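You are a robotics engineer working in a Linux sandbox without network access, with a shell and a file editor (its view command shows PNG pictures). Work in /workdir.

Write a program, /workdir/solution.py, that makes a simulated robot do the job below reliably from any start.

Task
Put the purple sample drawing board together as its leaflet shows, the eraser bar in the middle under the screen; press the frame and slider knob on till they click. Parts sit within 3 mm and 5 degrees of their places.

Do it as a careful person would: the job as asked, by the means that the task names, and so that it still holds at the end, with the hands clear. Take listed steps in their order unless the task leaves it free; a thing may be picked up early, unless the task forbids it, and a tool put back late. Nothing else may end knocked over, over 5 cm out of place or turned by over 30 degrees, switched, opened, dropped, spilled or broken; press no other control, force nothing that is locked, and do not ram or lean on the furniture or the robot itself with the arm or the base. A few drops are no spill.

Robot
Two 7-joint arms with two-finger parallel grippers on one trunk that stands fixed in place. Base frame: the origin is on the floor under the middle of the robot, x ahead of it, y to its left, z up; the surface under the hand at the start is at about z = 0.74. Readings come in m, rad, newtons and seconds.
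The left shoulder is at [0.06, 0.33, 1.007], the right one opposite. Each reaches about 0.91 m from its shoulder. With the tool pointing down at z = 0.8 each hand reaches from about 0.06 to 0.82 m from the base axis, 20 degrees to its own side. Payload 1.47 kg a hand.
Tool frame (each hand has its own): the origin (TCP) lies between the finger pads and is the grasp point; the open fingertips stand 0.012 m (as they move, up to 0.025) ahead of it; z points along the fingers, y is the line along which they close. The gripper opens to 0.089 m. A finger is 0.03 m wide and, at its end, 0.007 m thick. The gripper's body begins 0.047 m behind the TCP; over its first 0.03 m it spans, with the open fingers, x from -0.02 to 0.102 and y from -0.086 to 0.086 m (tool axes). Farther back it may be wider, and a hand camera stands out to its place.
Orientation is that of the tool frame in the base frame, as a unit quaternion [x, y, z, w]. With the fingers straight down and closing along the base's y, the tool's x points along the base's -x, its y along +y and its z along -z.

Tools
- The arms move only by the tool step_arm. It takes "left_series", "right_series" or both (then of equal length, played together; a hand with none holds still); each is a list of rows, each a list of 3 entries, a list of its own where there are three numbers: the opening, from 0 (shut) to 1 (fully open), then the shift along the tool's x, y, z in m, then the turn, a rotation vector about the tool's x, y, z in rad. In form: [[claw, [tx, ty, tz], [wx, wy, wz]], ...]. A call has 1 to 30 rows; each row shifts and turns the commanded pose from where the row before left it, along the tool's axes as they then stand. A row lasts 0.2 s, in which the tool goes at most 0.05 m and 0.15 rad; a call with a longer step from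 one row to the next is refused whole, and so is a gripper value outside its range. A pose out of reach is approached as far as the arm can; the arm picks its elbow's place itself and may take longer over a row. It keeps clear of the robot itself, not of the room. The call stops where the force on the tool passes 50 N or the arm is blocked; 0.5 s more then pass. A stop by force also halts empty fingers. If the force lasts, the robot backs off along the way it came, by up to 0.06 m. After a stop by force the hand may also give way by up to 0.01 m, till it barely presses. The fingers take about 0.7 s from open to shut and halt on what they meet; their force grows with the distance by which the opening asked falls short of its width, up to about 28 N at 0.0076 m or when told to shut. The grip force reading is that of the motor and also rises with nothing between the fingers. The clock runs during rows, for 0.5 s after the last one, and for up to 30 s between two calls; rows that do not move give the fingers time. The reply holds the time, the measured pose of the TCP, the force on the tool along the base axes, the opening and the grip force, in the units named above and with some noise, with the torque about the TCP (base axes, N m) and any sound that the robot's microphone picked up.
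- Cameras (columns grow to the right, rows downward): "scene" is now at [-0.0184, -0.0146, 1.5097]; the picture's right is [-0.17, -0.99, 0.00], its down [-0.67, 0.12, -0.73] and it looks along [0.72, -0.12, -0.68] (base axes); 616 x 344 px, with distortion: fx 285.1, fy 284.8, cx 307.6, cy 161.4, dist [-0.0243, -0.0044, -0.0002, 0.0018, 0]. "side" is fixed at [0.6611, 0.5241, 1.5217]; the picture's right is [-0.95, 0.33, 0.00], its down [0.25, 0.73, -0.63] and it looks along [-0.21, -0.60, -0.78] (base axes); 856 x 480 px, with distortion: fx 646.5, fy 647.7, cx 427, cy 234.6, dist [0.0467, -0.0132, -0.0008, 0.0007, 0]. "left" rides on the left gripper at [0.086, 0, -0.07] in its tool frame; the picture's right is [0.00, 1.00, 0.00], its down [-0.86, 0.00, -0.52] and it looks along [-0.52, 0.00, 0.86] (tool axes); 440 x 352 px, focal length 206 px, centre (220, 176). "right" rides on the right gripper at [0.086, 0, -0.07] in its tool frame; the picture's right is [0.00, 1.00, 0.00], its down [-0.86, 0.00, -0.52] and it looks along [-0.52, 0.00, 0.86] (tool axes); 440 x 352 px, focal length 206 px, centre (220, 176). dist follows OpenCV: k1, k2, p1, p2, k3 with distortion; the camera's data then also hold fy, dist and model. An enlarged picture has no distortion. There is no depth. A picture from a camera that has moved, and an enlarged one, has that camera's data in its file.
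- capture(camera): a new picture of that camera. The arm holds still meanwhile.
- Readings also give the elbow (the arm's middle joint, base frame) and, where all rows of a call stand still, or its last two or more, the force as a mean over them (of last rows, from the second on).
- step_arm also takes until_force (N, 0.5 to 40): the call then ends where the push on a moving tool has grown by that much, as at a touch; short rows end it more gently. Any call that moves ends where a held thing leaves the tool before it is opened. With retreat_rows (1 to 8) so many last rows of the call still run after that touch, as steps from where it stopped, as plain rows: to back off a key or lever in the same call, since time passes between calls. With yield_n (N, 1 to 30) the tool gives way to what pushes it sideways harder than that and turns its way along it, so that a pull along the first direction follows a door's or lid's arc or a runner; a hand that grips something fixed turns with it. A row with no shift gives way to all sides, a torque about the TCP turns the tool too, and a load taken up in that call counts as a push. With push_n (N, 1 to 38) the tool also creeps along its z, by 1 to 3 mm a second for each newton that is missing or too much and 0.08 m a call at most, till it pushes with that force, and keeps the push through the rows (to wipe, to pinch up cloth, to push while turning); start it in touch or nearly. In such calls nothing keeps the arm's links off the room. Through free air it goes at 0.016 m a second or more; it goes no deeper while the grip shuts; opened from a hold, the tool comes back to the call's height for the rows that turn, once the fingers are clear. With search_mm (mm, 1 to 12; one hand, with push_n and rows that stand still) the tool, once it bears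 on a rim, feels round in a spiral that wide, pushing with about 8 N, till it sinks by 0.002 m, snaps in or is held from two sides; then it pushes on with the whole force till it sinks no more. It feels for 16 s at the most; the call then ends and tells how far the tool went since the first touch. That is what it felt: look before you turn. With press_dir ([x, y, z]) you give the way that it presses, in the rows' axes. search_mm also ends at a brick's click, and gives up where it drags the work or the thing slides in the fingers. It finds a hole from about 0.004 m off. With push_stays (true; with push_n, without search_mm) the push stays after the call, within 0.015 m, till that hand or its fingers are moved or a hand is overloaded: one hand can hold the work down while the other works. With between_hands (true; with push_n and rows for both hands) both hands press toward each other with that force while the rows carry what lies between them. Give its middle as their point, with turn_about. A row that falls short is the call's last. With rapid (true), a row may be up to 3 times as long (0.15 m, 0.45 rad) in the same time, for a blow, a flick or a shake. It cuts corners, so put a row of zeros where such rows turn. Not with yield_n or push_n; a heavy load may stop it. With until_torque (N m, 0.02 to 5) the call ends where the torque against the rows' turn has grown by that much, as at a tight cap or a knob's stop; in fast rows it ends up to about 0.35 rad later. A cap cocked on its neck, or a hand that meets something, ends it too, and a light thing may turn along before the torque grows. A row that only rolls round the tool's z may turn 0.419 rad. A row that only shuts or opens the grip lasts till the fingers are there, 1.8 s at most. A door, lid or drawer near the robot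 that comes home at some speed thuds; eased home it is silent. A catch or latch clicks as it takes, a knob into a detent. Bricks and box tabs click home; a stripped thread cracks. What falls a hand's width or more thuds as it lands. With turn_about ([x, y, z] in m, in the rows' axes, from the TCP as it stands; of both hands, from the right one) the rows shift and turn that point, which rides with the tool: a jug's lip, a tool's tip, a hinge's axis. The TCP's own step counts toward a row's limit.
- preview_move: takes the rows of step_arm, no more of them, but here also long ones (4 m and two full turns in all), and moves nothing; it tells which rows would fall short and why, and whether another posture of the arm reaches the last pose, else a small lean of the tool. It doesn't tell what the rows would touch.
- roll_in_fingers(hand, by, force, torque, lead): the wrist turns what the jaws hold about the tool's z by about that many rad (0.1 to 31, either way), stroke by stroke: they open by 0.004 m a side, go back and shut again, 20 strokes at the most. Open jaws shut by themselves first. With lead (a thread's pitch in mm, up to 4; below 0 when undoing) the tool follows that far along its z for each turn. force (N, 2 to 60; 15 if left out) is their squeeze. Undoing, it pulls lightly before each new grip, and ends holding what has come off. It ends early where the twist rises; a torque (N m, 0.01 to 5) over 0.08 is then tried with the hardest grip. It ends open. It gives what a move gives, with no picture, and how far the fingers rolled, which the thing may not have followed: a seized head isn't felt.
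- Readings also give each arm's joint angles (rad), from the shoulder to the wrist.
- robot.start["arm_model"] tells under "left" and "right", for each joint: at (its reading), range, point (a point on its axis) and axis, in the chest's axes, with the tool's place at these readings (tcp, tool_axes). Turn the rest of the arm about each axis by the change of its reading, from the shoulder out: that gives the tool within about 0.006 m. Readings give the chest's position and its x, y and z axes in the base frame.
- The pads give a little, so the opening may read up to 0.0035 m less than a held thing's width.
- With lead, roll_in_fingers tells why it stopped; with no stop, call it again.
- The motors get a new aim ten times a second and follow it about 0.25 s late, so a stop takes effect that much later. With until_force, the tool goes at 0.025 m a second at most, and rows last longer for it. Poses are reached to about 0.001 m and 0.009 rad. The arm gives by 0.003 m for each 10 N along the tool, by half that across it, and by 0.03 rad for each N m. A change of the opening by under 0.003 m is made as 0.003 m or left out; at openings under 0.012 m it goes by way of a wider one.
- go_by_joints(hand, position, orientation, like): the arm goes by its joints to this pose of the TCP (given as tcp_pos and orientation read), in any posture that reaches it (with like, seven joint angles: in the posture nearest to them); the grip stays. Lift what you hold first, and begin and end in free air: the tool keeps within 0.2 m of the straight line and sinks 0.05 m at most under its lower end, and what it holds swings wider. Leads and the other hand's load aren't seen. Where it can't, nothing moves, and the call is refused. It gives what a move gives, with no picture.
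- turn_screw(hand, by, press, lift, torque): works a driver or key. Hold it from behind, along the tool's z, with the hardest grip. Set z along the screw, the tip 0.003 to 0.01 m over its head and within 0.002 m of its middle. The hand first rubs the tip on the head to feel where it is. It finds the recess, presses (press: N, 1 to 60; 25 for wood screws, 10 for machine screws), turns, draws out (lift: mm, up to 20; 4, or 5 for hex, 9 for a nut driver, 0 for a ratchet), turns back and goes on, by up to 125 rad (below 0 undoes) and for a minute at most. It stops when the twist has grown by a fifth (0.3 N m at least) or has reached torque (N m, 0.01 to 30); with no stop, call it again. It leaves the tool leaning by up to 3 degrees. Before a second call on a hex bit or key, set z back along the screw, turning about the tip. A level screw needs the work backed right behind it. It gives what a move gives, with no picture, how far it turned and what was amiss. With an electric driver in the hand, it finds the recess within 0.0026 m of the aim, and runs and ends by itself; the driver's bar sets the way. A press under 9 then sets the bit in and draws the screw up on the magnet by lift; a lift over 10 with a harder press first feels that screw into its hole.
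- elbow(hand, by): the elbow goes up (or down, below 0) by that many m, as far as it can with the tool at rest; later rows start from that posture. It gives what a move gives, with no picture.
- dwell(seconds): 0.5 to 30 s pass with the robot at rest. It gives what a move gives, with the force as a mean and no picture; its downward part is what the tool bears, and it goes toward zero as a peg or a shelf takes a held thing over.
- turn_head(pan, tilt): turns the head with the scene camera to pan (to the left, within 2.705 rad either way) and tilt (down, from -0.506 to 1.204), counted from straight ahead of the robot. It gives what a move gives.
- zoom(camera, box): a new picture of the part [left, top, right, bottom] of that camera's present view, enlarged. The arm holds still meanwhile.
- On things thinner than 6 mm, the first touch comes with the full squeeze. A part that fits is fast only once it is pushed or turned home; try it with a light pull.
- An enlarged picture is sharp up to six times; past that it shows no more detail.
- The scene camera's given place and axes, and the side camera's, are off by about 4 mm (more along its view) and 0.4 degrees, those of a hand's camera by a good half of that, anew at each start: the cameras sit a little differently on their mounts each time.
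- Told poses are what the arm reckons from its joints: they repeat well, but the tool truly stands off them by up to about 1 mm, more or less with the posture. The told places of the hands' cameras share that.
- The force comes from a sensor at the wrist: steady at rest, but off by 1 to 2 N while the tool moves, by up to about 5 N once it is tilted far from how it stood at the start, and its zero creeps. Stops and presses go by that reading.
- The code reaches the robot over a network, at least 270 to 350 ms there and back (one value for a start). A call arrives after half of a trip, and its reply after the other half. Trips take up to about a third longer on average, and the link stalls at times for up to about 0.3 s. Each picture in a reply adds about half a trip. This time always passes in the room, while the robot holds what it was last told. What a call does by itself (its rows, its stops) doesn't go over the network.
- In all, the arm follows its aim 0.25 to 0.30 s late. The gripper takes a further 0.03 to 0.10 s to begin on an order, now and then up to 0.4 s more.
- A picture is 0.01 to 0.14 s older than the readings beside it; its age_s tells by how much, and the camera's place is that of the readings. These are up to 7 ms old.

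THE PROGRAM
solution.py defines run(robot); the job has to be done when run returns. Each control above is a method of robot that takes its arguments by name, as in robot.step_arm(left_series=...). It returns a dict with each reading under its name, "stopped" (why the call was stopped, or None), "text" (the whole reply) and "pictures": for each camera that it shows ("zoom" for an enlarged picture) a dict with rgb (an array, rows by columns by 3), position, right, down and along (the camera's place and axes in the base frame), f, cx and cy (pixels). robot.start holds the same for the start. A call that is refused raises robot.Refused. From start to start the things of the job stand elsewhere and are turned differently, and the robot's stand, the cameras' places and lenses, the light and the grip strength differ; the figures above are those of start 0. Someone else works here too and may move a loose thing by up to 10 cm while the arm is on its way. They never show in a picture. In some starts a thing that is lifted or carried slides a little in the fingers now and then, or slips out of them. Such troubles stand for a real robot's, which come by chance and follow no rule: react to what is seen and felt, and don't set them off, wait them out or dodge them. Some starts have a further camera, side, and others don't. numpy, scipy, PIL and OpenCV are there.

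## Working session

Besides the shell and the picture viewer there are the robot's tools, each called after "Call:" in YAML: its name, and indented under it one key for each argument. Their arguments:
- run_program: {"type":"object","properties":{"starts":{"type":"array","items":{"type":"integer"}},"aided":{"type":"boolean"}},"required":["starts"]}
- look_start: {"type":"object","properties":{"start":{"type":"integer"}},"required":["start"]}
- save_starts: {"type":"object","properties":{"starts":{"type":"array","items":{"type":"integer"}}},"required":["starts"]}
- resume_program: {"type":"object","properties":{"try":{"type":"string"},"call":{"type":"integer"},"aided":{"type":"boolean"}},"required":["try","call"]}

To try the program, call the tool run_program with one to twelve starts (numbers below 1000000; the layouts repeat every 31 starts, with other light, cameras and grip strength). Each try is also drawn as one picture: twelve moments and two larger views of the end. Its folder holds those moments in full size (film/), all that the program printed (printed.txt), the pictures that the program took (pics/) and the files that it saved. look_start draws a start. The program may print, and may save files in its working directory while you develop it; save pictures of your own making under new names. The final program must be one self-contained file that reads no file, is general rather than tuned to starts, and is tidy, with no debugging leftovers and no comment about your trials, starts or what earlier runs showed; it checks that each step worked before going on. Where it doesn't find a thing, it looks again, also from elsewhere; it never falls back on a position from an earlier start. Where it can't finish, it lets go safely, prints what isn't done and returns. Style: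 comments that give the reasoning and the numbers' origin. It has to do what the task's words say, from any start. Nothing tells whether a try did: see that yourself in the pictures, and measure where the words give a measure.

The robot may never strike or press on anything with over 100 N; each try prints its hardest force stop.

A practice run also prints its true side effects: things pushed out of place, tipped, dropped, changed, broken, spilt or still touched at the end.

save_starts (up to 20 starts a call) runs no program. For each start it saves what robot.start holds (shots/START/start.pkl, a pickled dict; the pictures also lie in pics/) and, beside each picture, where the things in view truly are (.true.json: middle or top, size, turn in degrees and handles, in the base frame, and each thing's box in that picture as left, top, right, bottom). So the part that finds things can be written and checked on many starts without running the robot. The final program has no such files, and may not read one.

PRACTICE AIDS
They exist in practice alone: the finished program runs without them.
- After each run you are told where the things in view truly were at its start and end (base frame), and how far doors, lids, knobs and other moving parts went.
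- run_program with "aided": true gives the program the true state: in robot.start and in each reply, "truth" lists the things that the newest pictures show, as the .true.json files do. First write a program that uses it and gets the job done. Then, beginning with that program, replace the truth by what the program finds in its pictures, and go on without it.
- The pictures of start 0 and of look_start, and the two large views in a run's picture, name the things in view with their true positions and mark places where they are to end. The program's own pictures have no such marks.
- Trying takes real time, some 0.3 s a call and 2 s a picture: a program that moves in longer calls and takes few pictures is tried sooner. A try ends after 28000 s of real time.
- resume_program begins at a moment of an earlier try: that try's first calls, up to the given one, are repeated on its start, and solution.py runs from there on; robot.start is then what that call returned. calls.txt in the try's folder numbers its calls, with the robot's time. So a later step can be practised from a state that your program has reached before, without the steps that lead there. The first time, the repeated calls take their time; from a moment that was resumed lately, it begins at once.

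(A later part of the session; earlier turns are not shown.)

```bash
cd /workdir && cat src/d_fit.py src/e_arm.py
```

```text
# ---------------------------------------------------------------------------------------------
# Finding a part roughly, by the shape of its colour
# ---------------------------------------------------------------------------------------------

def blobs(view, colour):
    """The convex outlines of all spots of one colour. Specks are dropped, thin gaps closed."""
    mask = cv2.morphologyEx(view.mask(colour).view(np.uint8), cv2.MORPH_OPEN, np.ones((2, 2)))
    mask = cv2.morphologyEx(mask, cv2.MORPH_CLOSE, disc(1))
    contours = cv2.findContours(mask, cv2.RETR_LIST, cv2.CHAIN_APPROX_SIMPLE)[0]
    # Outer contours run the other way round than those of holes. They pass through the middles
    # of the rim's pixels, and the even-sized opening moves the spot by one pixel.
    pixel = rectangle(-1.5, -0.5, -1.5, -0.5)
    return [cv2.convexHull((c + pixel).reshape(-1, 2).astype(np.float32))[:, 0]
            for c in contours if cv2.contourArea(c, oriented=True) < -15]


def centroid(polygon):
    m = cv2.moments(polygon)
    return np.array([m["m10"], m["m01"]]) / m["m00"] if m["m00"] else polygon.mean(0)


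def overlap(a, b):
    return cv2.intersectConvexConvex(a, b)[0]


def plausible(view, part, spot, point):
    """Whether the spot is about as large as the part would look at that point."""
    area = cv2.contourArea(spot)
    shape = view.project(carry(pose(point), part.patch)).astype(np.float32)
    if not 0.35 < area / cv2.contourArea(cv2.convexHull(shape)) < 2:
        return False
    if part is not ERASER:
        return True
    around = np.zeros(view.rgb.shape[:2], np.uint8)  # shadows are black too, but lie on nothing white
    cv2.fillConvexPoly(around, np.int32(2 * spot - centroid(spot)), 1)
    return np.sum(view.mask("white") & around.view(bool)) > 0.15 * area


def blob_near(view, part, point):
    """The spot of the part's colour that best agrees with its lying at about this point."""
    around = circle(view.pixels(part.radius + 12 * MM, point), view.project(point)).astype(np.float32)
    spots = [spot for spot in blobs(view, part.colour)
             if plausible(view, part, spot, point) and overlap(spot, around) > 0.4 * cv2.contourArea(spot)]
    return max(spots, key=lambda spot: overlap(spot, around), default=None)


LEANING, FALLEN = (14,), (35, 65, 90, 112, 180)  # tilts that are tried, in degrees


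def attitudes(part, tilts):
    """Turns of the part, 15 degrees apart about its own z, for each tilt in eight directions."""
    leans = [turn(np.array([np.cos(a), np.sin(a), 0]) * tilt * DEG)
             for tilt in tilts for a in np.arange(8 if tilt % 180 else 1) * np.pi / 4]
    return [lean @ turn(UP * spin * DEG) for lean in leans for spin in range(0, 360 // part.turns, 15)]


def match_shape(part, views, spots, turns, floor):
    """Ranks the turns by how well the part's patch then covers one spot in each view.

    Returns (intersection over union, pose). Where the views leave the height open, the part is
    taken to rest at the height floor.
    """
    middles = [centroid(s) for s in spots]
    areas = [cv2.contourArea(s) for s in spots]
    start = views[0].on_level(middles[0], floor + part.middle[2])
    ranked = []
    for R in turns:
        T = part.resting(pose(start - R @ part.patch.mean(0), R), floor)
        weight, pull, agreement = 0.002 * np.outer(UP, UP), np.zeros(3), []
        for view, spot, middle, area in zip(views, spots, middles, areas):
            shape = cv2.convexHull(view.project(carry(T, part.patch)).astype(np.float32))[:, 0]
            error = middle - centroid(shape)
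            common = overlap((shape + error).astype(np.float32), spot)
            agreement.append(common / (area + cv2.contourArea(shape) - common))
            ray = view.ray(middle)
            across = np.eye(3) - np.outer(ray, ray) / (ray @ ray)
            depth = (start - view.camera[:3, 3]) @ view.camera[:3, 2]
            weight = weight + across
            pull += across @ view.camera[:3, :2] @ error * depth / view.f
        ranked.append((np.mean(agreement), shifted(T, np.linalg.solve(weight, pull))))
    return sorted(ranked, key=lambda r: -r[0])


# ---------------------------------------------------------------------------------------------
# Measuring a part exactly, by its edges
# ---------------------------------------------------------------------------------------------

FAINTEST_EDGE = 0.025  # change of colour per pixel, in table greys: about three times the grain
MOUNT_SPREAD = np.array([2.5 * MM] * 3 + [0.25 * DEG] * 3)  # from the robot's description


def behind(points, eye, T, faces, margin):
    """Which points a convex solid, at pose T and thicker by margin, hides from the eye."""
    local = inverse(T)
    start = carry(local, points) @ faces[:, :3].T + faces[:, 3] - margin
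    change = carry(local, eye) @ faces[:, :3].T + faces[:, 3] - margin - start
    crossing = -start / np.where(np.abs(change) < 1e-12, 1e-12, change)
    enters = np.where(change < 0, crossing, 0).max(1, initial=0)
    leaves = np.where(change >= 0, crossing, 1).min(1, initial=1)
    return enters < leaves


def rim(solid, T, view, camera):
    """The edges of a convex solid that bound it in the picture, as pairs of corners."""
    uv = view.project(carry(T, solid), camera).astype(np.float32)
    corners = solid[cv2.convexHull(uv, returnPoints=False)[:, 0]]
    return np.stack([corners, np.roll(corners, -1, 0)], 1)


def edge_points(part, T, view, camera, relief):
    """Points along the edges that the camera sees.

    Returns them in space and in the picture, their normals, and which bound the part's colour.
    """
    groups = [part.tinted, part.posts]
    pieces = [[rim(solid, T, view, camera) for solid in group] for group in groups] + [[part.marks]]
    kinds = np.concatenate([np.full(len(p), kind) for kind, group in enumerate(pieces) for p in group])
    ends = carry(T, np.concatenate(sum(pieces, [])))
    run = np.diff(view.project(ends, camera), axis=1)[:, 0]
    lengths = np.maximum(length(run), 1e-9)
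    total = np.cumsum(lengths)
    along = np.arange(0, total[-1], max(4, total[-1] / 1200))
    k = np.searchsorted(total, along)
    points = ends[k, 1] + ((total[k] - along) / lengths[k])[:, None] * (ends[k, 0] - ends[k, 1])
    uv = view.project(points, camera)
    normals = run[k][:, ::-1] * (1, -1) / lengths[k, None]

    seen = view.shows(uv, 5)
    # A solid's rim is no edge where the next solid of its group goes on beyond it.
    column, row = np.clip(np.round(uv + 2.5 * normals).astype(int), 0, view.size - 1).T
    for kind, group in enumerate(groups):
        seen &= ~((kinds[k] == kind) & view.cover(group, view.camera @ inverse(camera) @ T)[row, column])
    if part is CASE:  # its sides draw in toward the foot, so only their upper edge is sure
        seen &= points[:, 2] > TABLE + 17 * MM
    eye = camera[:3, 3]
    for solid_pose, faces, margin in ([(T, faces, -0.3 * MM) for faces in part.faces]
                                      + [(*solid, 1.5 * MM) for solid in view.in_front]):
        seen[seen] = ~behind(points[seen], eye, solid_pose, faces, margin)
    if relief is not None:
        seen &= ~relief.hides(points, eye)
    return points[seen], uv[seen], normals[seen], kinds[k][seen] == 0


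def nearest_edges(view, uv, normals, radius, tint, tinted):
    """How far along each normal the likeliest edge lies, and whether there is one.

    Where tinted, an edge at which the part's tint ends is preferred to shading and shadows.
    """
    steps = np.arange(-radius - 3, radius + 3.01, 0.5)
    places = uv[:, None] + steps[:, None] * normals[:, None]
    sideways = (normals[:, ::-1] * (1.5, -1.5))[:, None]
    profile = sum(sample(view.rgb, places + k * sideways) for k in (-1, 0, 1)) / 3
    slope = length(profile[:, 2:] - profile[:, :-2])
    inside = sample(tint, places)
    ends = np.clip(inside[:, :-10] - inside[:, 10:], 0, 1)
    before, here, after = slope[:, 3:-5], slope[:, 4:-4], slope[:, 5:-3]
    strength = here * ((here >= before) & (here > after)) * np.where(tinted[:, None], 0.1 + 0.9 * ends, 1)
    steps = steps[5:-5]
    # The square root keeps a strong neighbour from outdoing a fainter edge at the right place.
    best = np.arange(len(uv)), np.argmax(np.sqrt(strength) * np.exp(-(steps / radius) ** 2), 1)
    a, b, c = before[best], here[best], after[best]
    return steps[best[1]] + 0.25 * (a - c) / np.minimum(a - 2 * b + c, -1e-9), strength[best] > FAINTEST_EDGE


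class Fit:
    """Moves a part's model from the pose guess until its edges lie on those in the views.

    unsure: the guess's standard deviations along axes. reach: how far off an edge may begin.
    With calibrate, the camera's seat on the hand is fitted too. The result is the pose T, the
    corrections mount and sways (one for each view), and score: the share of the count visible
    edge points that found an edge.
    """

    def __init__(self, part, guess, views, unsure, reach, relief=None, axes=np.eye(3), calibrate=False):
        scale = np.r_[unsure, MOUNT_SPREAD * calibrate, np.repeat([view.sway for view in views], 3) * (len(views) > 1)]
        tints = [view.tint(part.colour) for view in views]
        widest = max(view.pixels(reach, guess[:3, 3]) for view in views)
        radii = np.geomspace(max(widest, 2.5), 2.5, 2 + int(np.log(max(widest / 2.5, 1)) / np.log(1.6)))
        state = np.zeros(len(scale))
        self.T, self.mount, self.sways = guess, np.eye(4), np.zeros((len(views), 3))
        for radius in [*radii, 2.5]:
            rows, self.count = [np.zeros((0, len(scale) + 2))], 0
            for i, view in enumerate(views):
                camera = shifted(view.camera @ self.mount, self.sways[i])
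                points, uv, normals, tinted = edge_points(part, self.T, view, camera, relief)
                self.count += len(points)
                if not len(points):
                    continue
                error, found = nearest_edges(view, uv, normals, radius, tints[i], tinted)
                # How far each point moves along its normal when it moves in space.
                p = carry(inverse(camera), points)
                g = np.column_stack([normals, -(normals * p[:, :2]).sum(1) / p[:, 2]]) * view.f / p[:, 2:]
                outer = g @ camera[:3, :3].T
                slope = np.zeros((len(points), len(scale)))
                slope[:, :12] = np.hstack([outer @ axes, np.cross(points - self.T[:3, 3], outer) @ axes,
                                           -g, -np.cross(p, g)])
                slope[:, 12 + 3 * i:15 + 3 * i] = -outer
                # In a wide search only the edges of the colour can't be taken for one another.
                trust = np.where(tinted | (part is CASE), 1, (2.5 / radius) ** 2)
                rows.append(np.column_stack([error, trust, slope * scale])[found])
            rows = np.vstack(rows)
            error, trust, J = rows[:, 0], rows[:, 1], rows[:, 2:]

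            # Least squares in which far edges count ever less. Neighbouring points err alike, so
            # each is trusted to 1.5 px only, and less while the search is still wide.
            step = np.zeros(len(scale))
            for tolerance in np.array([3, 3, 2, 1.5, 1, 1, 1, 1]) * max(radius / 5, 0.6):
                weight = trust / ((1 + ((error - J @ step) / tolerance) ** 2) * max(1.5, 0.4 * radius)) ** 2
                step = np.linalg.solve(J.T @ (J * weight[:, None]) + np.eye(len(scale)),
                                       J.T @ (weight * error) - state)
            state += step
            change = state * scale
            self.T = nudged(guess, np.r_[axes @ change[:3], axes @ change[3:6]])
            self.mount, self.sways = nudged(np.eye(4), change[6:12]), change[12:].reshape(-1, 3)
            self.score = np.sum(np.abs(error - J @ step) < 1.1) / max(self.count, 1)


# ---------------------------------------------------------------------------------------------
# The arms
# ---------------------------------------------------------------------------------------------

FULLY_OPEN = 88.8 * MM
PAD = 15.5  # half a finger's width, in mm
EYE = np.array([0.086, 0, -0.07])  # the hand camera's place in the tool frame
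GAZE = np.array([-0.515, 0, 0.857])  # and where it looks
CLEAR_GAZE = np.array([-0.375, 0, 0.927])  # 9 degrees farther from the fingers
LONGEST_REACH = 0.638  # from shoulder to wrist, found with preview_move
TOUCH = 4  # N: twice the error of the force reading on the move
HARDEST_PRESS = 35  # N: push fits take 30 at most, and one more step stays under the stop at 50
GIVE = 0.15 * MM  # the arm's give for each N across the tool, from its description


def tip_reach(gap):
    """How far the fingertips stand ahead of the TCP. They swing on links of 55 mm."""
    return -0.03 + np.sqrt(0.055 ** 2 - (gap / 2 - 0.009) ** 2)


def gripper(gap, opening=None):
    """The hand as boxes (low corner, high corner), with the room it needs between gap and opening."""
    tip, inner, outer = tip_reach(gap) / MM, gap / 2 / MM, (opening or gap) / 2 / MM
    finger = [((-PAD, inner, tip - 40), (PAD, outer + 7, tip)),
              ((-8, outer + 7, tip - 45), (8, outer + 13, tip - 9)),
              ((-14, inner, tip - 60), (14, outer + 24, tip - 40)),
              ((-14, 0, tip - 100), (14, outer + 42, tip - 54))]
    mirrored = [((low[0], -high[1], low[2]), (high[0], -low[1], high[2])) for low, high in finger]
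    body, camera = ((-24, -50, -100), (24, 50, -47)), ((24, -16, -100), (108, 16, -66))
    wrist = ((-56, -48, -200), (48, 48, -80))
    return np.array(finger + mirrored + [body, camera, wrist]) * MM


def skin(boxes):
    """Points on the boxes' faces: 5 mm apart near the fingertips and ever wider behind them."""
    points = []
    for low, high in boxes:
        pitch = 5 * MM + 0.12 * (boxes[0, 1, 2] - high[2])
        grid = np.stack(np.meshgrid(*[np.linspace(a, b, 2 + int((b - a) / pitch)) for a, b in zip(low, high)]), -1)
        points.append(grid[((grid == low) | (grid == high)).any(-1)])
    return np.vstack(points)


def pointing_down(yaw, pitch=0.0):
    """The tool with its camera toward yaw, pitched so that the fingers point that way too."""
    return turn(UP * yaw) @ np.diag([1.0, -1, -1]) @ turn([0, pitch, 0])


def lean_and_yaw(R):
    """Splits the tool's turn into a lean (a level rotation vector) and the yaw of pointing_down."""
    axis = np.cross(-UP, R[:3, 2])
    lean = axis / max(length(axis), 1e-12) * np.arctan2(length(axis), -R[2, 2])
    return lean, yaw_of(turn(-lean) @ R[:3, :3])


class Link:
    """Calls the robot and keeps its newest readings."""

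    def __init__(self, robot):
        self.robot, self.readings = robot, dict(robot.start)
        self.clicks = 0  # how many the microphone has picked up

    def __call__(self, control, **arguments):
        try:
            reply = getattr(self.robot, control)(**arguments)
        except self.robot.Refused as refusal:
            raise Trouble(f"{control} was refused: {refusal}") from None
        self.readings.update(reply)
        self.clicks += any(sound in str(reply.get("heard")) for sound in ("snap", "click"))
        return reply


def table_grey(picture):
    """The colour that this camera gives the table: the median of the pale spots on it."""
    view = View.of(picture)
    grid = np.stack(np.meshgrid(np.arange(0.3, 0.8, 0.005), np.arange(-0.5, 0.5, 0.005), TABLE), -1)
    uv = view.project(grid.reshape(-1, 3))
    column, row = uv[view.shows(uv)].astype(int).T
    pale = (view.hsv[row, column, 1] < 0.3) & (view.hsv[row, column, 2] > 60)
    return np.median(view.rgb[row[pale], column[pale]], axis=0)


class Arm:
    def __init__(self, link, side):
        self.link, self.side = link, side
        self.sign = 1 if side == "left" else -1
        self.shoulder = np.array([0.06, 0.33 * self.sign, 1.007])
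        self.aim = self.tool  # rows count from the commanded pose, so it is kept track of
        self.opening = FULLY_OPEN
        self.grey = table_grey(link.readings["pictures"][side])
        self.mount = None  # the correction of the camera's seat, once it has been measured
        self.parked = False

    def reading(self, name):
        return self.link.readings[f"{self.side}_{name}"]

    @property
    def tool(self):
        return pose(self.reading("tcp_pos"), Rotation.from_quat(self.reading("orientation")).as_matrix())

    @property
    def gap(self):
        return float(np.clip(self.reading("finger_gap"), 0, FULLY_OPEN))

    # -- what it can reach

    def heading(self, point):
        return np.arctan2(point[..., 1] - self.shoulder[1], point[..., 0] - self.shoulder[0])

    def twist(self, yaw, point):
        """About the last joint's angle from the middle of its range: the camera then faces outward."""
        return wrap(yaw - self.heading(point) + 0.2 * self.sign)

    def strain(self, tools):
        """A cost for each tool pose: 0 if it is easy, infinite if it is out of reach."""
        z = tools[..., :3, 2]
        back = self.shoulder - (tools[..., :3, 3] - 0.247 * z)  # the flange is 247 mm behind the TCP
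        inward = back - z * (back * z).sum(-1, keepdims=True)
        span = length(back - 0.076 * inward / length(inward)[..., None])  # and the wrist 76 mm beside it
        spare = np.minimum(LONGEST_REACH - span, span - 0.19)
        twist = np.abs(self.twist(yaw_of(tools[..., :3, [1, 0]]) + np.pi / 2, tools[..., :3, 3]))
        cost = (np.maximum(0.04 - spare, 0) / 0.025) ** 2 + (np.maximum(twist - 60 * DEG, 0) / (70 * DEG)) ** 2
        return np.where((spare > 0.007) & (twist < 152 * DEG) & (z[..., 2] < -0.4), cost, np.inf)

    def viewpoint(self, point, swing, distance):
        """The tool pose whose camera looks at the point, swung round it, leaning out only as needed."""
        heading = self.heading(point)
        level_axis = np.array([np.sin(heading), -np.cos(heading), 0])
        turns = [turn(level_axis * lean * DEG) @ pointing_down(heading + swing) for lean in range(10, 51, 10)]
        tools = np.array([pose(point - R @ (EYE + CLEAR_GAZE * distance), R) for R in turns])
        cost = self.strain(tools) + 0.3 * np.arange(len(tools))
        if not np.isfinite(cost.min()):
            raise Trouble(f"the {self.side} hand can't look there")
        return tools[np.argmin(cost)]

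    # -- moving

    def route(self, start, goal, stride=0.04):
        """Poses along the straight line, one a row, that keep the last joint within its range."""
        (lean0, yaw0), (lean1, yaw1) = lean_and_yaw(start), lean_and_yaw(goal)
        p0, p1 = start[:3, 3], goal[:3, 3]
        swing = self.twist(yaw1, p1) - self.twist(yaw0, p0) + self.heading(p1) - self.heading(p0)
        if abs(wrap(yaw1 - yaw0)) < 20 * DEG:
            swing = wrap(yaw1 - yaw0)
        elif abs(self.twist(yaw0, p0)) > 2.3:  # near the end of the range only the joint tells which end
            joint = self.sign * self.reading("joint angles")[6]
            swing -= 2 * np.pi * np.round((joint - self.twist(yaw0, p0)) / (2 * np.pi))
        rows = int(np.ceil(max(length(p1 - p0) / stride, (abs(swing) + length(lean1 - lean0)) / 0.14, 1e-9)))
        shares = np.arange(1, rows + 1) / rows
        if rows > 3:  # half steps at both ends, for a gentle start and stop
            shares = np.r_[np.arange(rows) + 0.5, rows] / rows
        return [pose(p0 + s * (p1 - p0), turn(lean0 + s * (lean1 - lean0)) @ pointing_down(yaw0 + s * swing))
                for s in shares]

    def rows(self, poses):
        steps = [inverse(a) @ b for a, b in zip([self.aim] + poses, poses)]
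        return [[self.opening / FULLY_OPEN, s[:3, 3].tolist(), turn_vector(s).tolist()] for s in steps]

    def play(self, poses, **options):
        """Runs through the poses. Returns the last reply, which tells if a force ended the move."""
        self.parked = False
        for first in range(0, len(poses), 30):
            batch = poses[first:first + 30]
            reply = self.link("step_arm", **{f"{self.side}_series": self.rows(batch)}, **options)
            self.aim = self.tool if reply["stopped"] or "push_n" in options else batch[-1]
            if reply["stopped"]:
                break
        if reply["stopped"] and ("left the tool" in reply["stopped"] or not options):
            raise Trouble(reply["stopped"])
        return reply

    def go(self, goal, within=1.5 * MM):
        """Goes straight to the goal, then takes up what the readings say is still missing."""
        for _ in range(4):
            self.play(self.route(self.aim, goal))
            error = offset(goal, self.tool)
            miss = max(length(error[:3]), 0.06 * length(error[3:]))  # a turn counts as at a part's end
            if miss < within:
                return
            self.aim = self.tool
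        self.aim = goal if miss < 3 * MM else self.tool
        if miss >= 3 * MM:
            raise Trouble(f"the {self.side} arm fell short by {miss / MM:.0f} mm")

    def settle(self, goal, points):
        """Corrects the tool until these points of its frame are straight over their goals.

        The joints move in steps that are worth about 0.5 mm, so it takes some luck and patience.
        """
        for tolerance in np.linspace(0.25, 0.5, 7) * MM:
            error = carry(self.tool, points) - carry(goal, points)
            note("      settle", np.r_[offset(self.tool, goal)[:3] / MM, offset(self.tool, goal)[3:] / DEG], round(abs(error[:, :2]).max() / MM, 2))
            if abs(error[:, :2]).max() < tolerance and abs(error[:, 2]).max() < 1.2 * MM:
                return
            self.play([nudged(self.aim, 0.7 * offset(goal, self.tool))])

    def rise(self, distance):
        self.play(self.route(self.aim, shifted(self.aim, UP * distance), stride=0.015))

    def lower(self, distance, force=TOUCH, gently=6 * MM):
        """Goes down until it meets the force, the last stretch at 7 mm/s. Returns whether it did."""
        before = self.reading("contact_force")[2]
        fast = max(distance - gently, 0)
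        depths = np.r_[np.linspace(0, fast, 1 + int(np.ceil(fast / (5 * MM))))[1:],
                       np.linspace(fast, distance, 2 + int((distance - fast) / (1.4 * MM)))[1:]]
        reply = self.play([shifted(self.aim, -UP * d) for d in depths], until_force=force)
        return bool(reply["stopped"]) or self.reading("contact_force")[2] - before > 0.75 * force

    def press(self, distance):
        """Goes down to a touch and presses ever harder until there is a click.

        Under a push the arm gives way outward by about half of what it gives upward, and would
        shove the work along. So the aim goes inward as it goes down, and yields to what is left.
        """
        clicks, unloaded = self.link.clicks, np.array(self.reading("contact_force"))
        if not self.lower(distance):
            return
        touch = self.aim
        inward = -turn(UP * self.heading(touch[:3, 3]))[:, 0]
        for _ in range(14):
            force = self.reading("contact_force") - unloaded
            if self.link.clicks > clicks or force[2] > HARDEST_PRESS:
                break
            self.play([shifted(self.aim, 3 * MM * (0.47 * inward - UP) + GIVE * force * (1, 1, 0))])
        self.play(self.route(self.aim, shifted(touch, UP * 2 * MM), stride=0.01))

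    def open_to(self, opening):
        self.opening = float(np.clip(opening, 0, FULLY_OPEN))
        self.play([self.aim])

    # -- seeing

    def look(self, point, size):
        """An enlarged picture that spans at least size round the point.

        The place that is told with a picture differs by about 1 mm from what the tool's reading
        implies. The moves go by that reading, so the camera's place is taken from it, too.
        """
        self.link("dwell", seconds=0.5)  # the arm creeps by up to 0.7 mm after a long move
        tool = self.tool
        axes = np.column_stack([(0, 1, 0), np.cross(GAZE, (0, 1, 0)), GAZE])
        x, y, z = (carry(inverse(tool), point) - EYE) @ axes
        frame = np.array([220, 176])  # half the picture, whose focal length is 206 px
        half = frame * np.clip(206 * size / 2 / z / frame[1], 1 / 6, 1)
        middle = np.clip(frame + 206 * np.array([x, y]) / z, half, 2 * frame - half)
        reply = self.link("zoom", camera=self.side, box=np.r_[middle - half, middle + half].tolist())
        picture = {**reply["pictures"]["zoom"], "position": carry(tool, EYE)}
        view = View.of(picture, self.grey, np.eye(4) if self.mount is None else self.mount)
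        view.in_front = [(tool, np.block([[np.eye(3), -high[:, None]], [-np.eye(3), low[:, None]]]))
                         for low, high in gripper(self.gap)[:8]]
        return view
```

```bash
cd /workdir && cat src/f_table.py src/g_plan.py
```

```text
# ---------------------------------------------------------------------------------------------
# The table: where the parts are, and how high things stand
# ---------------------------------------------------------------------------------------------

class Relief:
    """The height above the table of whatever stands there, in cells of 1 mm."""

    CORNER = np.array([0.1, -0.8])
    SHAPE = (1600, 1100)  # rows along y, columns along x

    def __init__(self, heights=None):
        self.heights = np.zeros(self.SHAPE, np.float32) if heights is None else heights

    def fill(self, points, height):
        cells = np.round((points[:, :2] - self.CORNER) / MM * 16).astype(np.int32)
        cv2.fillPoly(self.heights, [cells], float(height), shift=4)

    def add(self, points):
        self.fill(points[ConvexHull(points[:, :2]).vertices], points[:, 2].max() - TABLE)

    def widened(self, margin):
        return Relief(grown(self.heights, margin / MM))

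    def clearance(self, points):
        """How far each point is above what stands under it."""
        column, row = np.moveaxis(((points[..., :2] - self.CORNER) / MM + 0.5).astype(int), -1, 0)
        under = self.heights[np.clip(row, 0, self.SHAPE[0] - 1), np.clip(column, 0, self.SHAPE[1] - 1)]
        return points[..., 2] - TABLE - under

    def headroom(self, poses, points):
        """The least clearance of a body, given by its points, at each of the poses."""
        return np.concatenate([
            self.clearance(points @ some[:, :3, :3].transpose(0, 2, 1) + some[:, None, :3, 3]).min(1)
            for some in np.array_split(np.asarray(poses).reshape(-1, 4, 4), 1 + len(poses) // 500)])

    def hides(self, points, eye):
        rays = (eye - points) / length(eye - points)[:, None]
        steps = np.arange(1, 50, 1.5)[:, None, None] * MM
        return (self.clearance(points + steps * rays) < -0.5 * MM).any(0)


RAIL_HEIGHT, REST_HEIGHT = 16 * MM, 20 * MM  # the wooden rest's rails, and the stops on them
STRANGER_HEIGHT = 55 * MM  # anything else; the sign letters beside the job are 50 mm tall
LEAFLET_SLOPE = 1.5  # the leaflets lean back by about 35 degrees


def stitched(pictures, grey):
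    """One view from enlarged pictures that were taken from the same place."""
    tiles = [View.of(picture, grey) for picture in pictures]
    f = tiles[0].f
    low = np.min([-t.centre * f / t.f for t in tiles], 0)
    high = np.max([(t.size - 1 - t.centre) * f / t.f for t in tiles], 0)
    rgb = np.ones((*(high - low).astype(int)[::-1], 3), np.float32)
    for t in tiles:
        to_whole = np.column_stack([np.eye(2) * f / t.f, -t.centre * f / t.f - low])
        cv2.warpAffine(t.rgb, to_whole, rgb.shape[1::-1], rgb, borderMode=cv2.BORDER_TRANSPARENT)
    return View(rgb, tiles[0].camera, f, -low)


def expanse(view, colour, least, longest=np.inf):
    """The mask of the large things of a colour: over least squared, and no longer than longest."""
    spots = cv2.morphologyEx(view.mask(colour).view(np.uint8), cv2.MORPH_CLOSE, disc(2))
    mask = np.zeros_like(spots)
    for contour in cv2.findContours(spots, cv2.RETR_EXTERNAL, cv2.CHAIN_APPROX_SIMPLE)[0]:
        hull = cv2.convexHull(contour)
        if cv2.contourArea(hull) > 100:
            flat = np.float32([view.on_level(uv, TABLE)[:2] for uv in hull[:, 0]])
            if cv2.contourArea(flat) > least ** 2 and max(cv2.minAreaRect(flat)[1]) < longest:
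                cv2.fillConvexPoly(mask, hull, 1)
    return mask.view(bool)


class Overview:
    """A wide view of the table, with the leaflets (which show parts, too) and the rest in it."""

    def __init__(self, view):
        self.view = view
        self.leaflets = expanse(view, "white", 0.11)  # the screen is 83 mm squared
        self.rest = expanse(view, "wood", 0.1, 0.29) & ~self.leaflets  # 124 by 230 mm

    def sightings(self, part, relief):
        """(likeness, pose) for every spot that could be the part, the best first."""
        view, found = self.view, []
        for spot in blobs(view, part.colour):
            column, row = np.clip(spot[np.argmax(spot[:, 1])].astype(int), 0, view.size - 1)
            point = view.on_level(centroid(spot), TABLE)
            if self.leaflets[row, column] or not 0.2 < point[0] < 0.95 or not plausible(view, part, spot, point):
                continue
            floor = TABLE + max(RAIL_HEIGHT * self.rest[row, column], -relief.clearance(point))
            best = 0, None
            # With more turns to choose from any spot looks more like the part: hence the handicaps.
            for tilts, handicap in [((0,), 0), (LEANING, 0.04), (FALLEN, 0.1)][:1 if part is CASE else 3]:
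                for shape, T in match_shape(part, [view], [spot], attitudes(part, tilts), floor)[:2]:
                    if shape > 0.55 and best[0] < 0.85 - handicap:
                        fit = Fit(part, T, [view], spread(3, 1, 1 + handicap * 100, 8), 6 * MM)
                        best = max(best, ((shape + fit.score) / 2 - handicap, fit.T), key=lambda b: b[0])
            if best[0] > 0.5:
                found.append(best)
        return sorted(found, key=lambda f: -f[0])


class Table:
    def __init__(self):
        self.poses = {}  # where each thing was last seen
        self.seated = []
        self.rest = Relief()
        self.strangers = Relief()

    def place_case(self, T):
        """What sits in the case goes with it."""
        for part in self.seated:
            self.poses[part] = T @ inverse(self.poses[CASE]) @ self.poses[part]
        self.poses[CASE] = T

    def middle(self, part):
        return carry(self.poses[part], part.middle)

    def parts_relief(self, without=None):
        without, relief = np.ravel(without), Relief()
        if CASE not in without and CASE in self.poses:
            relief.add(carry(self.poses[CASE], CASE.corners))
            for outline, floor in HOLLOWS:
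                relief.fill(carry(self.poses[CASE], at_height(outline, 0) * MM), floor * MM)
        solids = [carry(T, solid) for part, T in self.poses.items() if part not in (CASE, *without)
                  for solid in part.solids]
        on_top = Relief()
        for solid in sorted(solids, key=lambda s: s[:, 2].max()):
            on_top.add(solid)
        return Relief(np.maximum(relief.heights, on_top.heights))

    def relief(self, without=None, rest=REST_HEIGHT):
        return Relief(np.maximum.reduce([self.parts_relief(without).heights, self.strangers.heights,
                                         np.minimum(self.rest.heights, np.float32(rest))]))

    def map_the_rest(self, overview):
        """Gives a height to all that is neither table nor part.

        The view is laid flat on the table. That stretches each thing away from the camera, which
        errs on the safe side.
        """
        view = overview.view
        _, saturation, value = cv2.split(view.hsv)
        parts = np.any([view.cover(part.solids, T) for part, T in self.poses.items()], axis=0)
        explained = grown(parts, 7) | grown(overview.rest | overview.leaflets, 3)
        strange = ((saturation > 0.25) | (value > 1.3) | (value < 0.4)) & (explained == 0)
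        x, y = np.meshgrid(*[np.arange(n) * MM + c for n, c in zip(Relief.SHAPE[::-1], Relief.CORNER)])
        uv = view.project(np.dstack([x, y, np.full_like(x, TABLE)]))
        on_table = view.shows(uv) & (x > 0.25)  # the table's front edge is at about x = 0.22
        rest, strange, leaflets = [cv2.morphologyEx(sample(mask.view(np.uint8), uv) * on_table, cv2.MORPH_OPEN, disc(2))
                                   for mask in (overview.rest, strange, overview.leaflets)]
        behind_foot = np.cumsum(np.maximum.accumulate(leaflets, axis=1), axis=1) * MM
        self.rest = Relief(np.float32(rest * REST_HEIGHT))
        self.strangers = Relief(np.float32(np.maximum(grown(strange, 3) * STRANGER_HEIGHT,
                                                      np.minimum(LEAFLET_SLOPE * behind_foot, 0.3))))


# ---------------------------------------------------------------------------------------------
# Where each part belongs, and how to take it there
# ---------------------------------------------------------------------------------------------

class Seat:
    """A part's place in the case (mm).

    entry: how far above it the part meets the rim. stuck: a part that stops higher above it than
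    this has not gone in. drop: from how far above it the part may be let go, because the fingers
    don't fit into its hollow.
    """

    def __init__(self, position, entry, stuck, yaw=0.0, drop=0.0):
        self.T = pose(np.array(position) * MM, yaw=yaw)
        self.entry, self.stuck, self.drop = entry * MM, stuck * MM, drop * MM


SEATS = {ERASER: Seat((0, -13, 5.2), 14.8, 6),
         SCREEN: Seat((0, 8, 12), 8, 6.8, drop=6),
         STAMPS[0]: Seat((-96, 33, 13), 7, 4.8),
         STAMPS[1]: Seat((-96, -1, 13), 7, 4.8),
         STAMPS[2]: Seat((-96, -36, 13), 7, 4.8),
         FRAME: Seat((0, 8, 12.8), 7.2, 5.5),
         KNOB: Seat((0, -52, 21.7), 7.5, 5),
         STYLUS: Seat((96, -1.4, 20), 5.5, 4.8, yaw=np.pi / 2, drop=3.6)}
PEG = np.array([0, -39, 20]) * MM  # the part of the eraser bar that takes the knob


class Hold:
    """All the grips on one spot of a part: poses of the tool in the part's frame, with costs.

    The pads close on width, may reach down to the height lowest and bear up to the height top
    (mm). Pitching or rolling the tool lengthens the arm's reach but leaves less of the pads on the
    part. best: how far ahead of the pads' middle the spot should be; ahead, the camera sees more.
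    """

    def __init__(self, spot, width, lowest, top, yaws, best=0, cost=0.0, rolls=(0,)):
        self.width, self.opening = width * MM, (width + 9) * MM
        self.skin = skin(gripper(self.width, self.opening))
        self.release_skin = skin(gripper(self.width, self.width + 4 * MM))
        grips, costs = [], []
        for pitch, roll, ahead in itertools.product(PITCHES, np.array(rolls) * DEG, (-11, -6, 0, 7)):
            rise = (PAD + ahead * np.sign(pitch)) * abs(np.sin(pitch))
            depth = top - lowest - rise
            for yaw in yaws if depth > max(1.5, 0.35 * (top - lowest)) else ():
                R = pointing_down(yaw * DEG, pitch) @ turn([roll, 0, 0])
                point = np.r_[spot, lowest + rise - 0.2 * width * abs(roll)] * MM
                grips.append(pose(point - R @ (ahead * MM, 0, tip_reach(self.width)), R))
                costs.append(cost + abs(pitch) / (30 * DEG) + abs(roll) / (2 * DEG)
                             + 1.5 * rise / depth + abs(ahead - best) / 16)
        self.grips, self.costs = np.array(grips), np.array(costs)


class Push:
    """Tool poses in which the fingertips, gap apart, bear on a part's top, evenly about its middle."""

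    def __init__(self, gap, top, yaws):
        self.opening, self.skin = gap, skin(gripper(gap))
        grips, costs = [], []
        for pitch, yaw in itertools.product(PITCHES, yaws):
            R = pointing_down(yaw * DEG, pitch)
            lowest = (-PAD * MM * np.sign(pitch), 0, tip_reach(gap))
            grips.append(pose(UP * top * MM - R @ lowest, R))
            costs.append(abs(pitch) / (30 * DEG) + 0.5 * bool(pitch))
        self.grips, self.costs = np.array(grips), np.array(costs)


class Lift:
    """Grips across the handle of a part that has fallen over and lies at pose T.

    The handle is taken at the pads' rear corner, which is the lowest once the hand has pitched
    forward to stand the part up.
    """

    def __init__(self, T, handle, width):
        self.width, self.opening = width * MM, (width + 9) * MM
        self.skin = skin(gripper(self.width, self.opening))
        axis = np.arctan2(T[1, 2], T[0, 2])
        yaws = np.arange(0, 360, 15 if tilt_of(T) > 165 * DEG else 180) * DEG + axis
        turns = [pointing_down(yaw, pitch * DEG) for yaw in yaws for pitch in (-10, -5, 0, 10, 20, 30)]
        spots = [(x * MM, 0, tip_reach(self.width) - 3.5 * MM) for x in (-9.5, 9.5)]
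        grips = [pose(carry(T, np.array(handle) * MM) - R @ spots[int(R[:, 0] @ T[:3, 2] < -0.3)], R) for R in turns]
        self.grips, self.costs = inverse(T) @ np.array(grips), np.zeros(len(grips))


PITCHES = np.arange(-24, 41, 8) * DEG
ALL_ROUND, ALONG_X, ALONG_Y = range(0, 360, 15), (0, 180), (90, 270)
HOLDS = {
    # The bar between flat pads can't turn; the peg serves where the bar can't be got at.
    ERASER: [Hold((0, y), 12, 1.3, 5.6, ALONG_Y, cost=abs(y) / 50) for y in (-15, 0, 15)]
    + [Hold((0, -39), 10.6, 7.5, 16, ALL_ROUND, cost=1.5), Hold((0, -39), 7, 17, 23, ALL_ROUND, cost=4)],
    # Only the screen's upper part is taken, so that the rest is in the recess when it is let go.
    SCREEN: [Hold((0, 0), 58, 2.8, 7, ALONG_X, rolls=(0, -1.5, 1.5, -3, 3, -4, 4))]
    + [Hold((x, 0), 58, 2.8, 7, ALONG_X, cost=6) for x in (-40, 40)],
    FRAME: [Hold((x, y), 22, 9, 14.5, ALONG_X, cost=abs(x) / 30) for x in (-26, 0, 26) for y in (-36, 36)]
    + [Hold((x, 0), 21, 9, 14.5, ALONG_Y, cost=2) for x in (-65.5, 65.5)],
    KNOB: [Hold((0, 0), 21, 3, 11.5, ALL_ROUND, best=7), Hold((0, 0), 21, 7.5, 11.5, ALL_ROUND, best=7, cost=2)],
    STYLUS: [Hold((3, 0), 11, -2.8, 0, ALONG_X)],
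    **dict.fromkeys(STAMPS, [Hold((0, 0), 12.4, 10.5, 21, ALL_ROUND, best=7)])}

# Half-open fingers splay under a push, so they are used shut or wide open. Wide open they bear
# on the frame's two long walls if they stand at a slant to it.
PUSHES = {FRAME: [Push(FULLY_OPEN, 16, [a + b for a in ALONG_X for b in (-45, -35, -25, 25, 35, 45)])],
          KNOB: [Push(0, 14.8, ALL_ROUND)]}
HANDLES = {ERASER: ((0, -39, 13), 10.6), KNOB: ((0, 0, 6.5), 21), **dict.fromkeys(STAMPS, ((0, 0, 16.5), 12.4))}

Plan = collections.namedtuple("Plan", "cost arm hold grip target staged")
STAGING_COST = 3.5  # a second carry is one more chance to slip: it has to save a poor grip


class Planner:
    """Chooses the arm and the grip, and a stop on the table if no one grip serves both ends."""

    def __init__(self, table, arms, part, holds=HOLDS):
        self.table, self.arms, self.part, self.holds = table, arms, part, holds[part]
        self.choices = [(hold, grip) for hold in self.holds for grip in hold.grips]
        self.grip_costs = (np.concatenate([hold.costs for hold in self.holds])
                           + 0.3 * np.array([[arm.parked] for arm in arms]))
        relief = table.relief(without=part)
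        self.close, self.roomy = relief.widened(1.5 * MM), relief.widened(6 * MM)

    def costs(self, poses, close, drop=0.0, releasing=False):
        """By pose of the part, arm and grip: the cost of having the hand there."""
        costs = []
        for hold in self.holds:
            tools = np.asarray(poses)[:, None] @ hold.grips
            strain = np.stack([arm.strain(tools) for arm in self.arms], 1)
            reached = np.isfinite(strain).any(1)
            points = hold.release_skin if releasing else hold.skin
            crowding = np.full(reached.shape, np.inf)
            if reached.any():
                crowding[reached] = np.where(close.headroom(tools[reached], points) + drop < 0.2 * MM, np.inf,
                                             np.clip(-self.roomy.headroom(tools[reached], points) / (5 * MM), 0, 2))
            costs.append(strain + crowding[:, None])
        return np.concatenate(costs, -1)

    def free_spots(self, seat):
        """Places on the bare table that both hands reach, those with the least detour first."""
        room = cv2.distanceTransform((self.roomy.heights == 0).view(np.uint8), cv2.DIST_L2, 3) * MM
        spots = np.array([(x, y, TABLE) for x in np.arange(0.36, 0.62, 0.03) for y in np.arange(-0.15, 0.16, 0.03)])
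        column, row = ((spots[:, :2] - Relief.CORNER) / MM).astype(int).T
        lack = np.maximum(self.part.radius + 30 * MM - room[row, column], 0)
        far = np.maximum(np.max([length(spots - arm.shoulder) for arm in self.arms], 0) - 0.66, 0)
        detour = length(spots - self.table.middle(self.part)) + length(spots - seat[:3, 3])
        return spots[np.argsort(detour + 5 * far + 30 * lack)]

    def cheapest(self, costs, targets, staged=False):
        target, arm, choice = np.unravel_index(np.argmin(costs), costs.shape)
        return Plan(costs.min(), self.arms[arm], *self.choices[choice], targets[target], staged)

    def in_place(self):
        """The cheapest Plan for getting at the part where it is."""
        poses = [self.table.poses[self.part]]
        return self.cheapest(self.costs(poses, self.close) + self.grip_costs, poses)

    def taking(self, shunned):
        """By arm and grip: the cost of taking the part. shunned: tool poses at which that failed."""
        T, relief = self.table.poses[self.part], self.close
        if self.table.rest.clearance(np.r_[T[:2, 3], TABLE]) < 0:
            # The rest is known only as a block, so it counts no higher than what lies on it.
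            lowest = carry(T, self.part.corners)[:, 2].min() - TABLE
            relief = self.table.relief(self.part, rest=max(lowest - 1.5 * MM, 0)).widened(1.5 * MM)
        costs = self.costs([T], relief)[0] + self.grip_costs
        for failed in shunned:
            costs += 3 * np.array([length(offset(T @ grip, failed) * (1, 1, 1, 0.03, 0.03, 0.03)) < 0.02
                                   for _, grip in self.choices])
        return costs

    def plan(self, seat, shunned=()):
        """The cheapest Plan for bringing the part to the pose seat."""
        part, taking = self.part, self.taking(shunned)
        seats = part.twins(seat)
        seating = self.costs(seats, self.close, SEATS[part].drop, releasing=True)
        plans = [self.cheapest(taking + seating, seats)]
        if plans[0].cost > STAGING_COST:
            spot = self.free_spots(seat)[0]
            stops = np.array([part.resting(pose(spot, yaw=yaw), TABLE) for yaw in np.arange(12) * 30 * DEG])
            stopping = self.costs(stops, self.close)
            onward = (stopping + seating.min(0) + self.grip_costs).min((1, 2), keepdims=True)
            plans.append(self.cheapest(taking + stopping + onward + STAGING_COST, stops, staged=True))
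        return min(plans, key=lambda plan: plan.cost)

    def righting(self, shunned):
        """The Plan that leaves a fallen part as nearly upright as can be, for it to tip back by itself.

        The hand pitches outward by 56 degrees, where the wrist still clears the table. A part that
        points the wrong way for this is only put down in a better direction.
        """
        taking, plans = self.taking(shunned), []
        for spot in self.free_spots(self.table.poses[self.part])[:40:4]:
            for arm, costs in zip(self.arms, taking):
                for (hold, grip), cost in zip(self.choices, costs):
                    for swing, pitch in ((0, 56), (90, 0)) if np.isfinite(cost) else ():
                        R = pointing_down(arm.heading(spot) + swing * DEG, pitch * DEG) @ grip[:3, :3].T
                        stop = self.part.resting(pose(spot, R), TABLE)
                        if self.roomy.headroom([stop @ grip], hold.skin) > -2 * MM:
                            total = cost + arm.strain(stop @ grip) + tilt_of(stop) / (8 * DEG)
                            plans.append(Plan(total, arm, hold, grip, stop, True))
        return min(plans, key=lambda plan: plan.cost, default=Plan(np.inf, *[None] * 5))
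```

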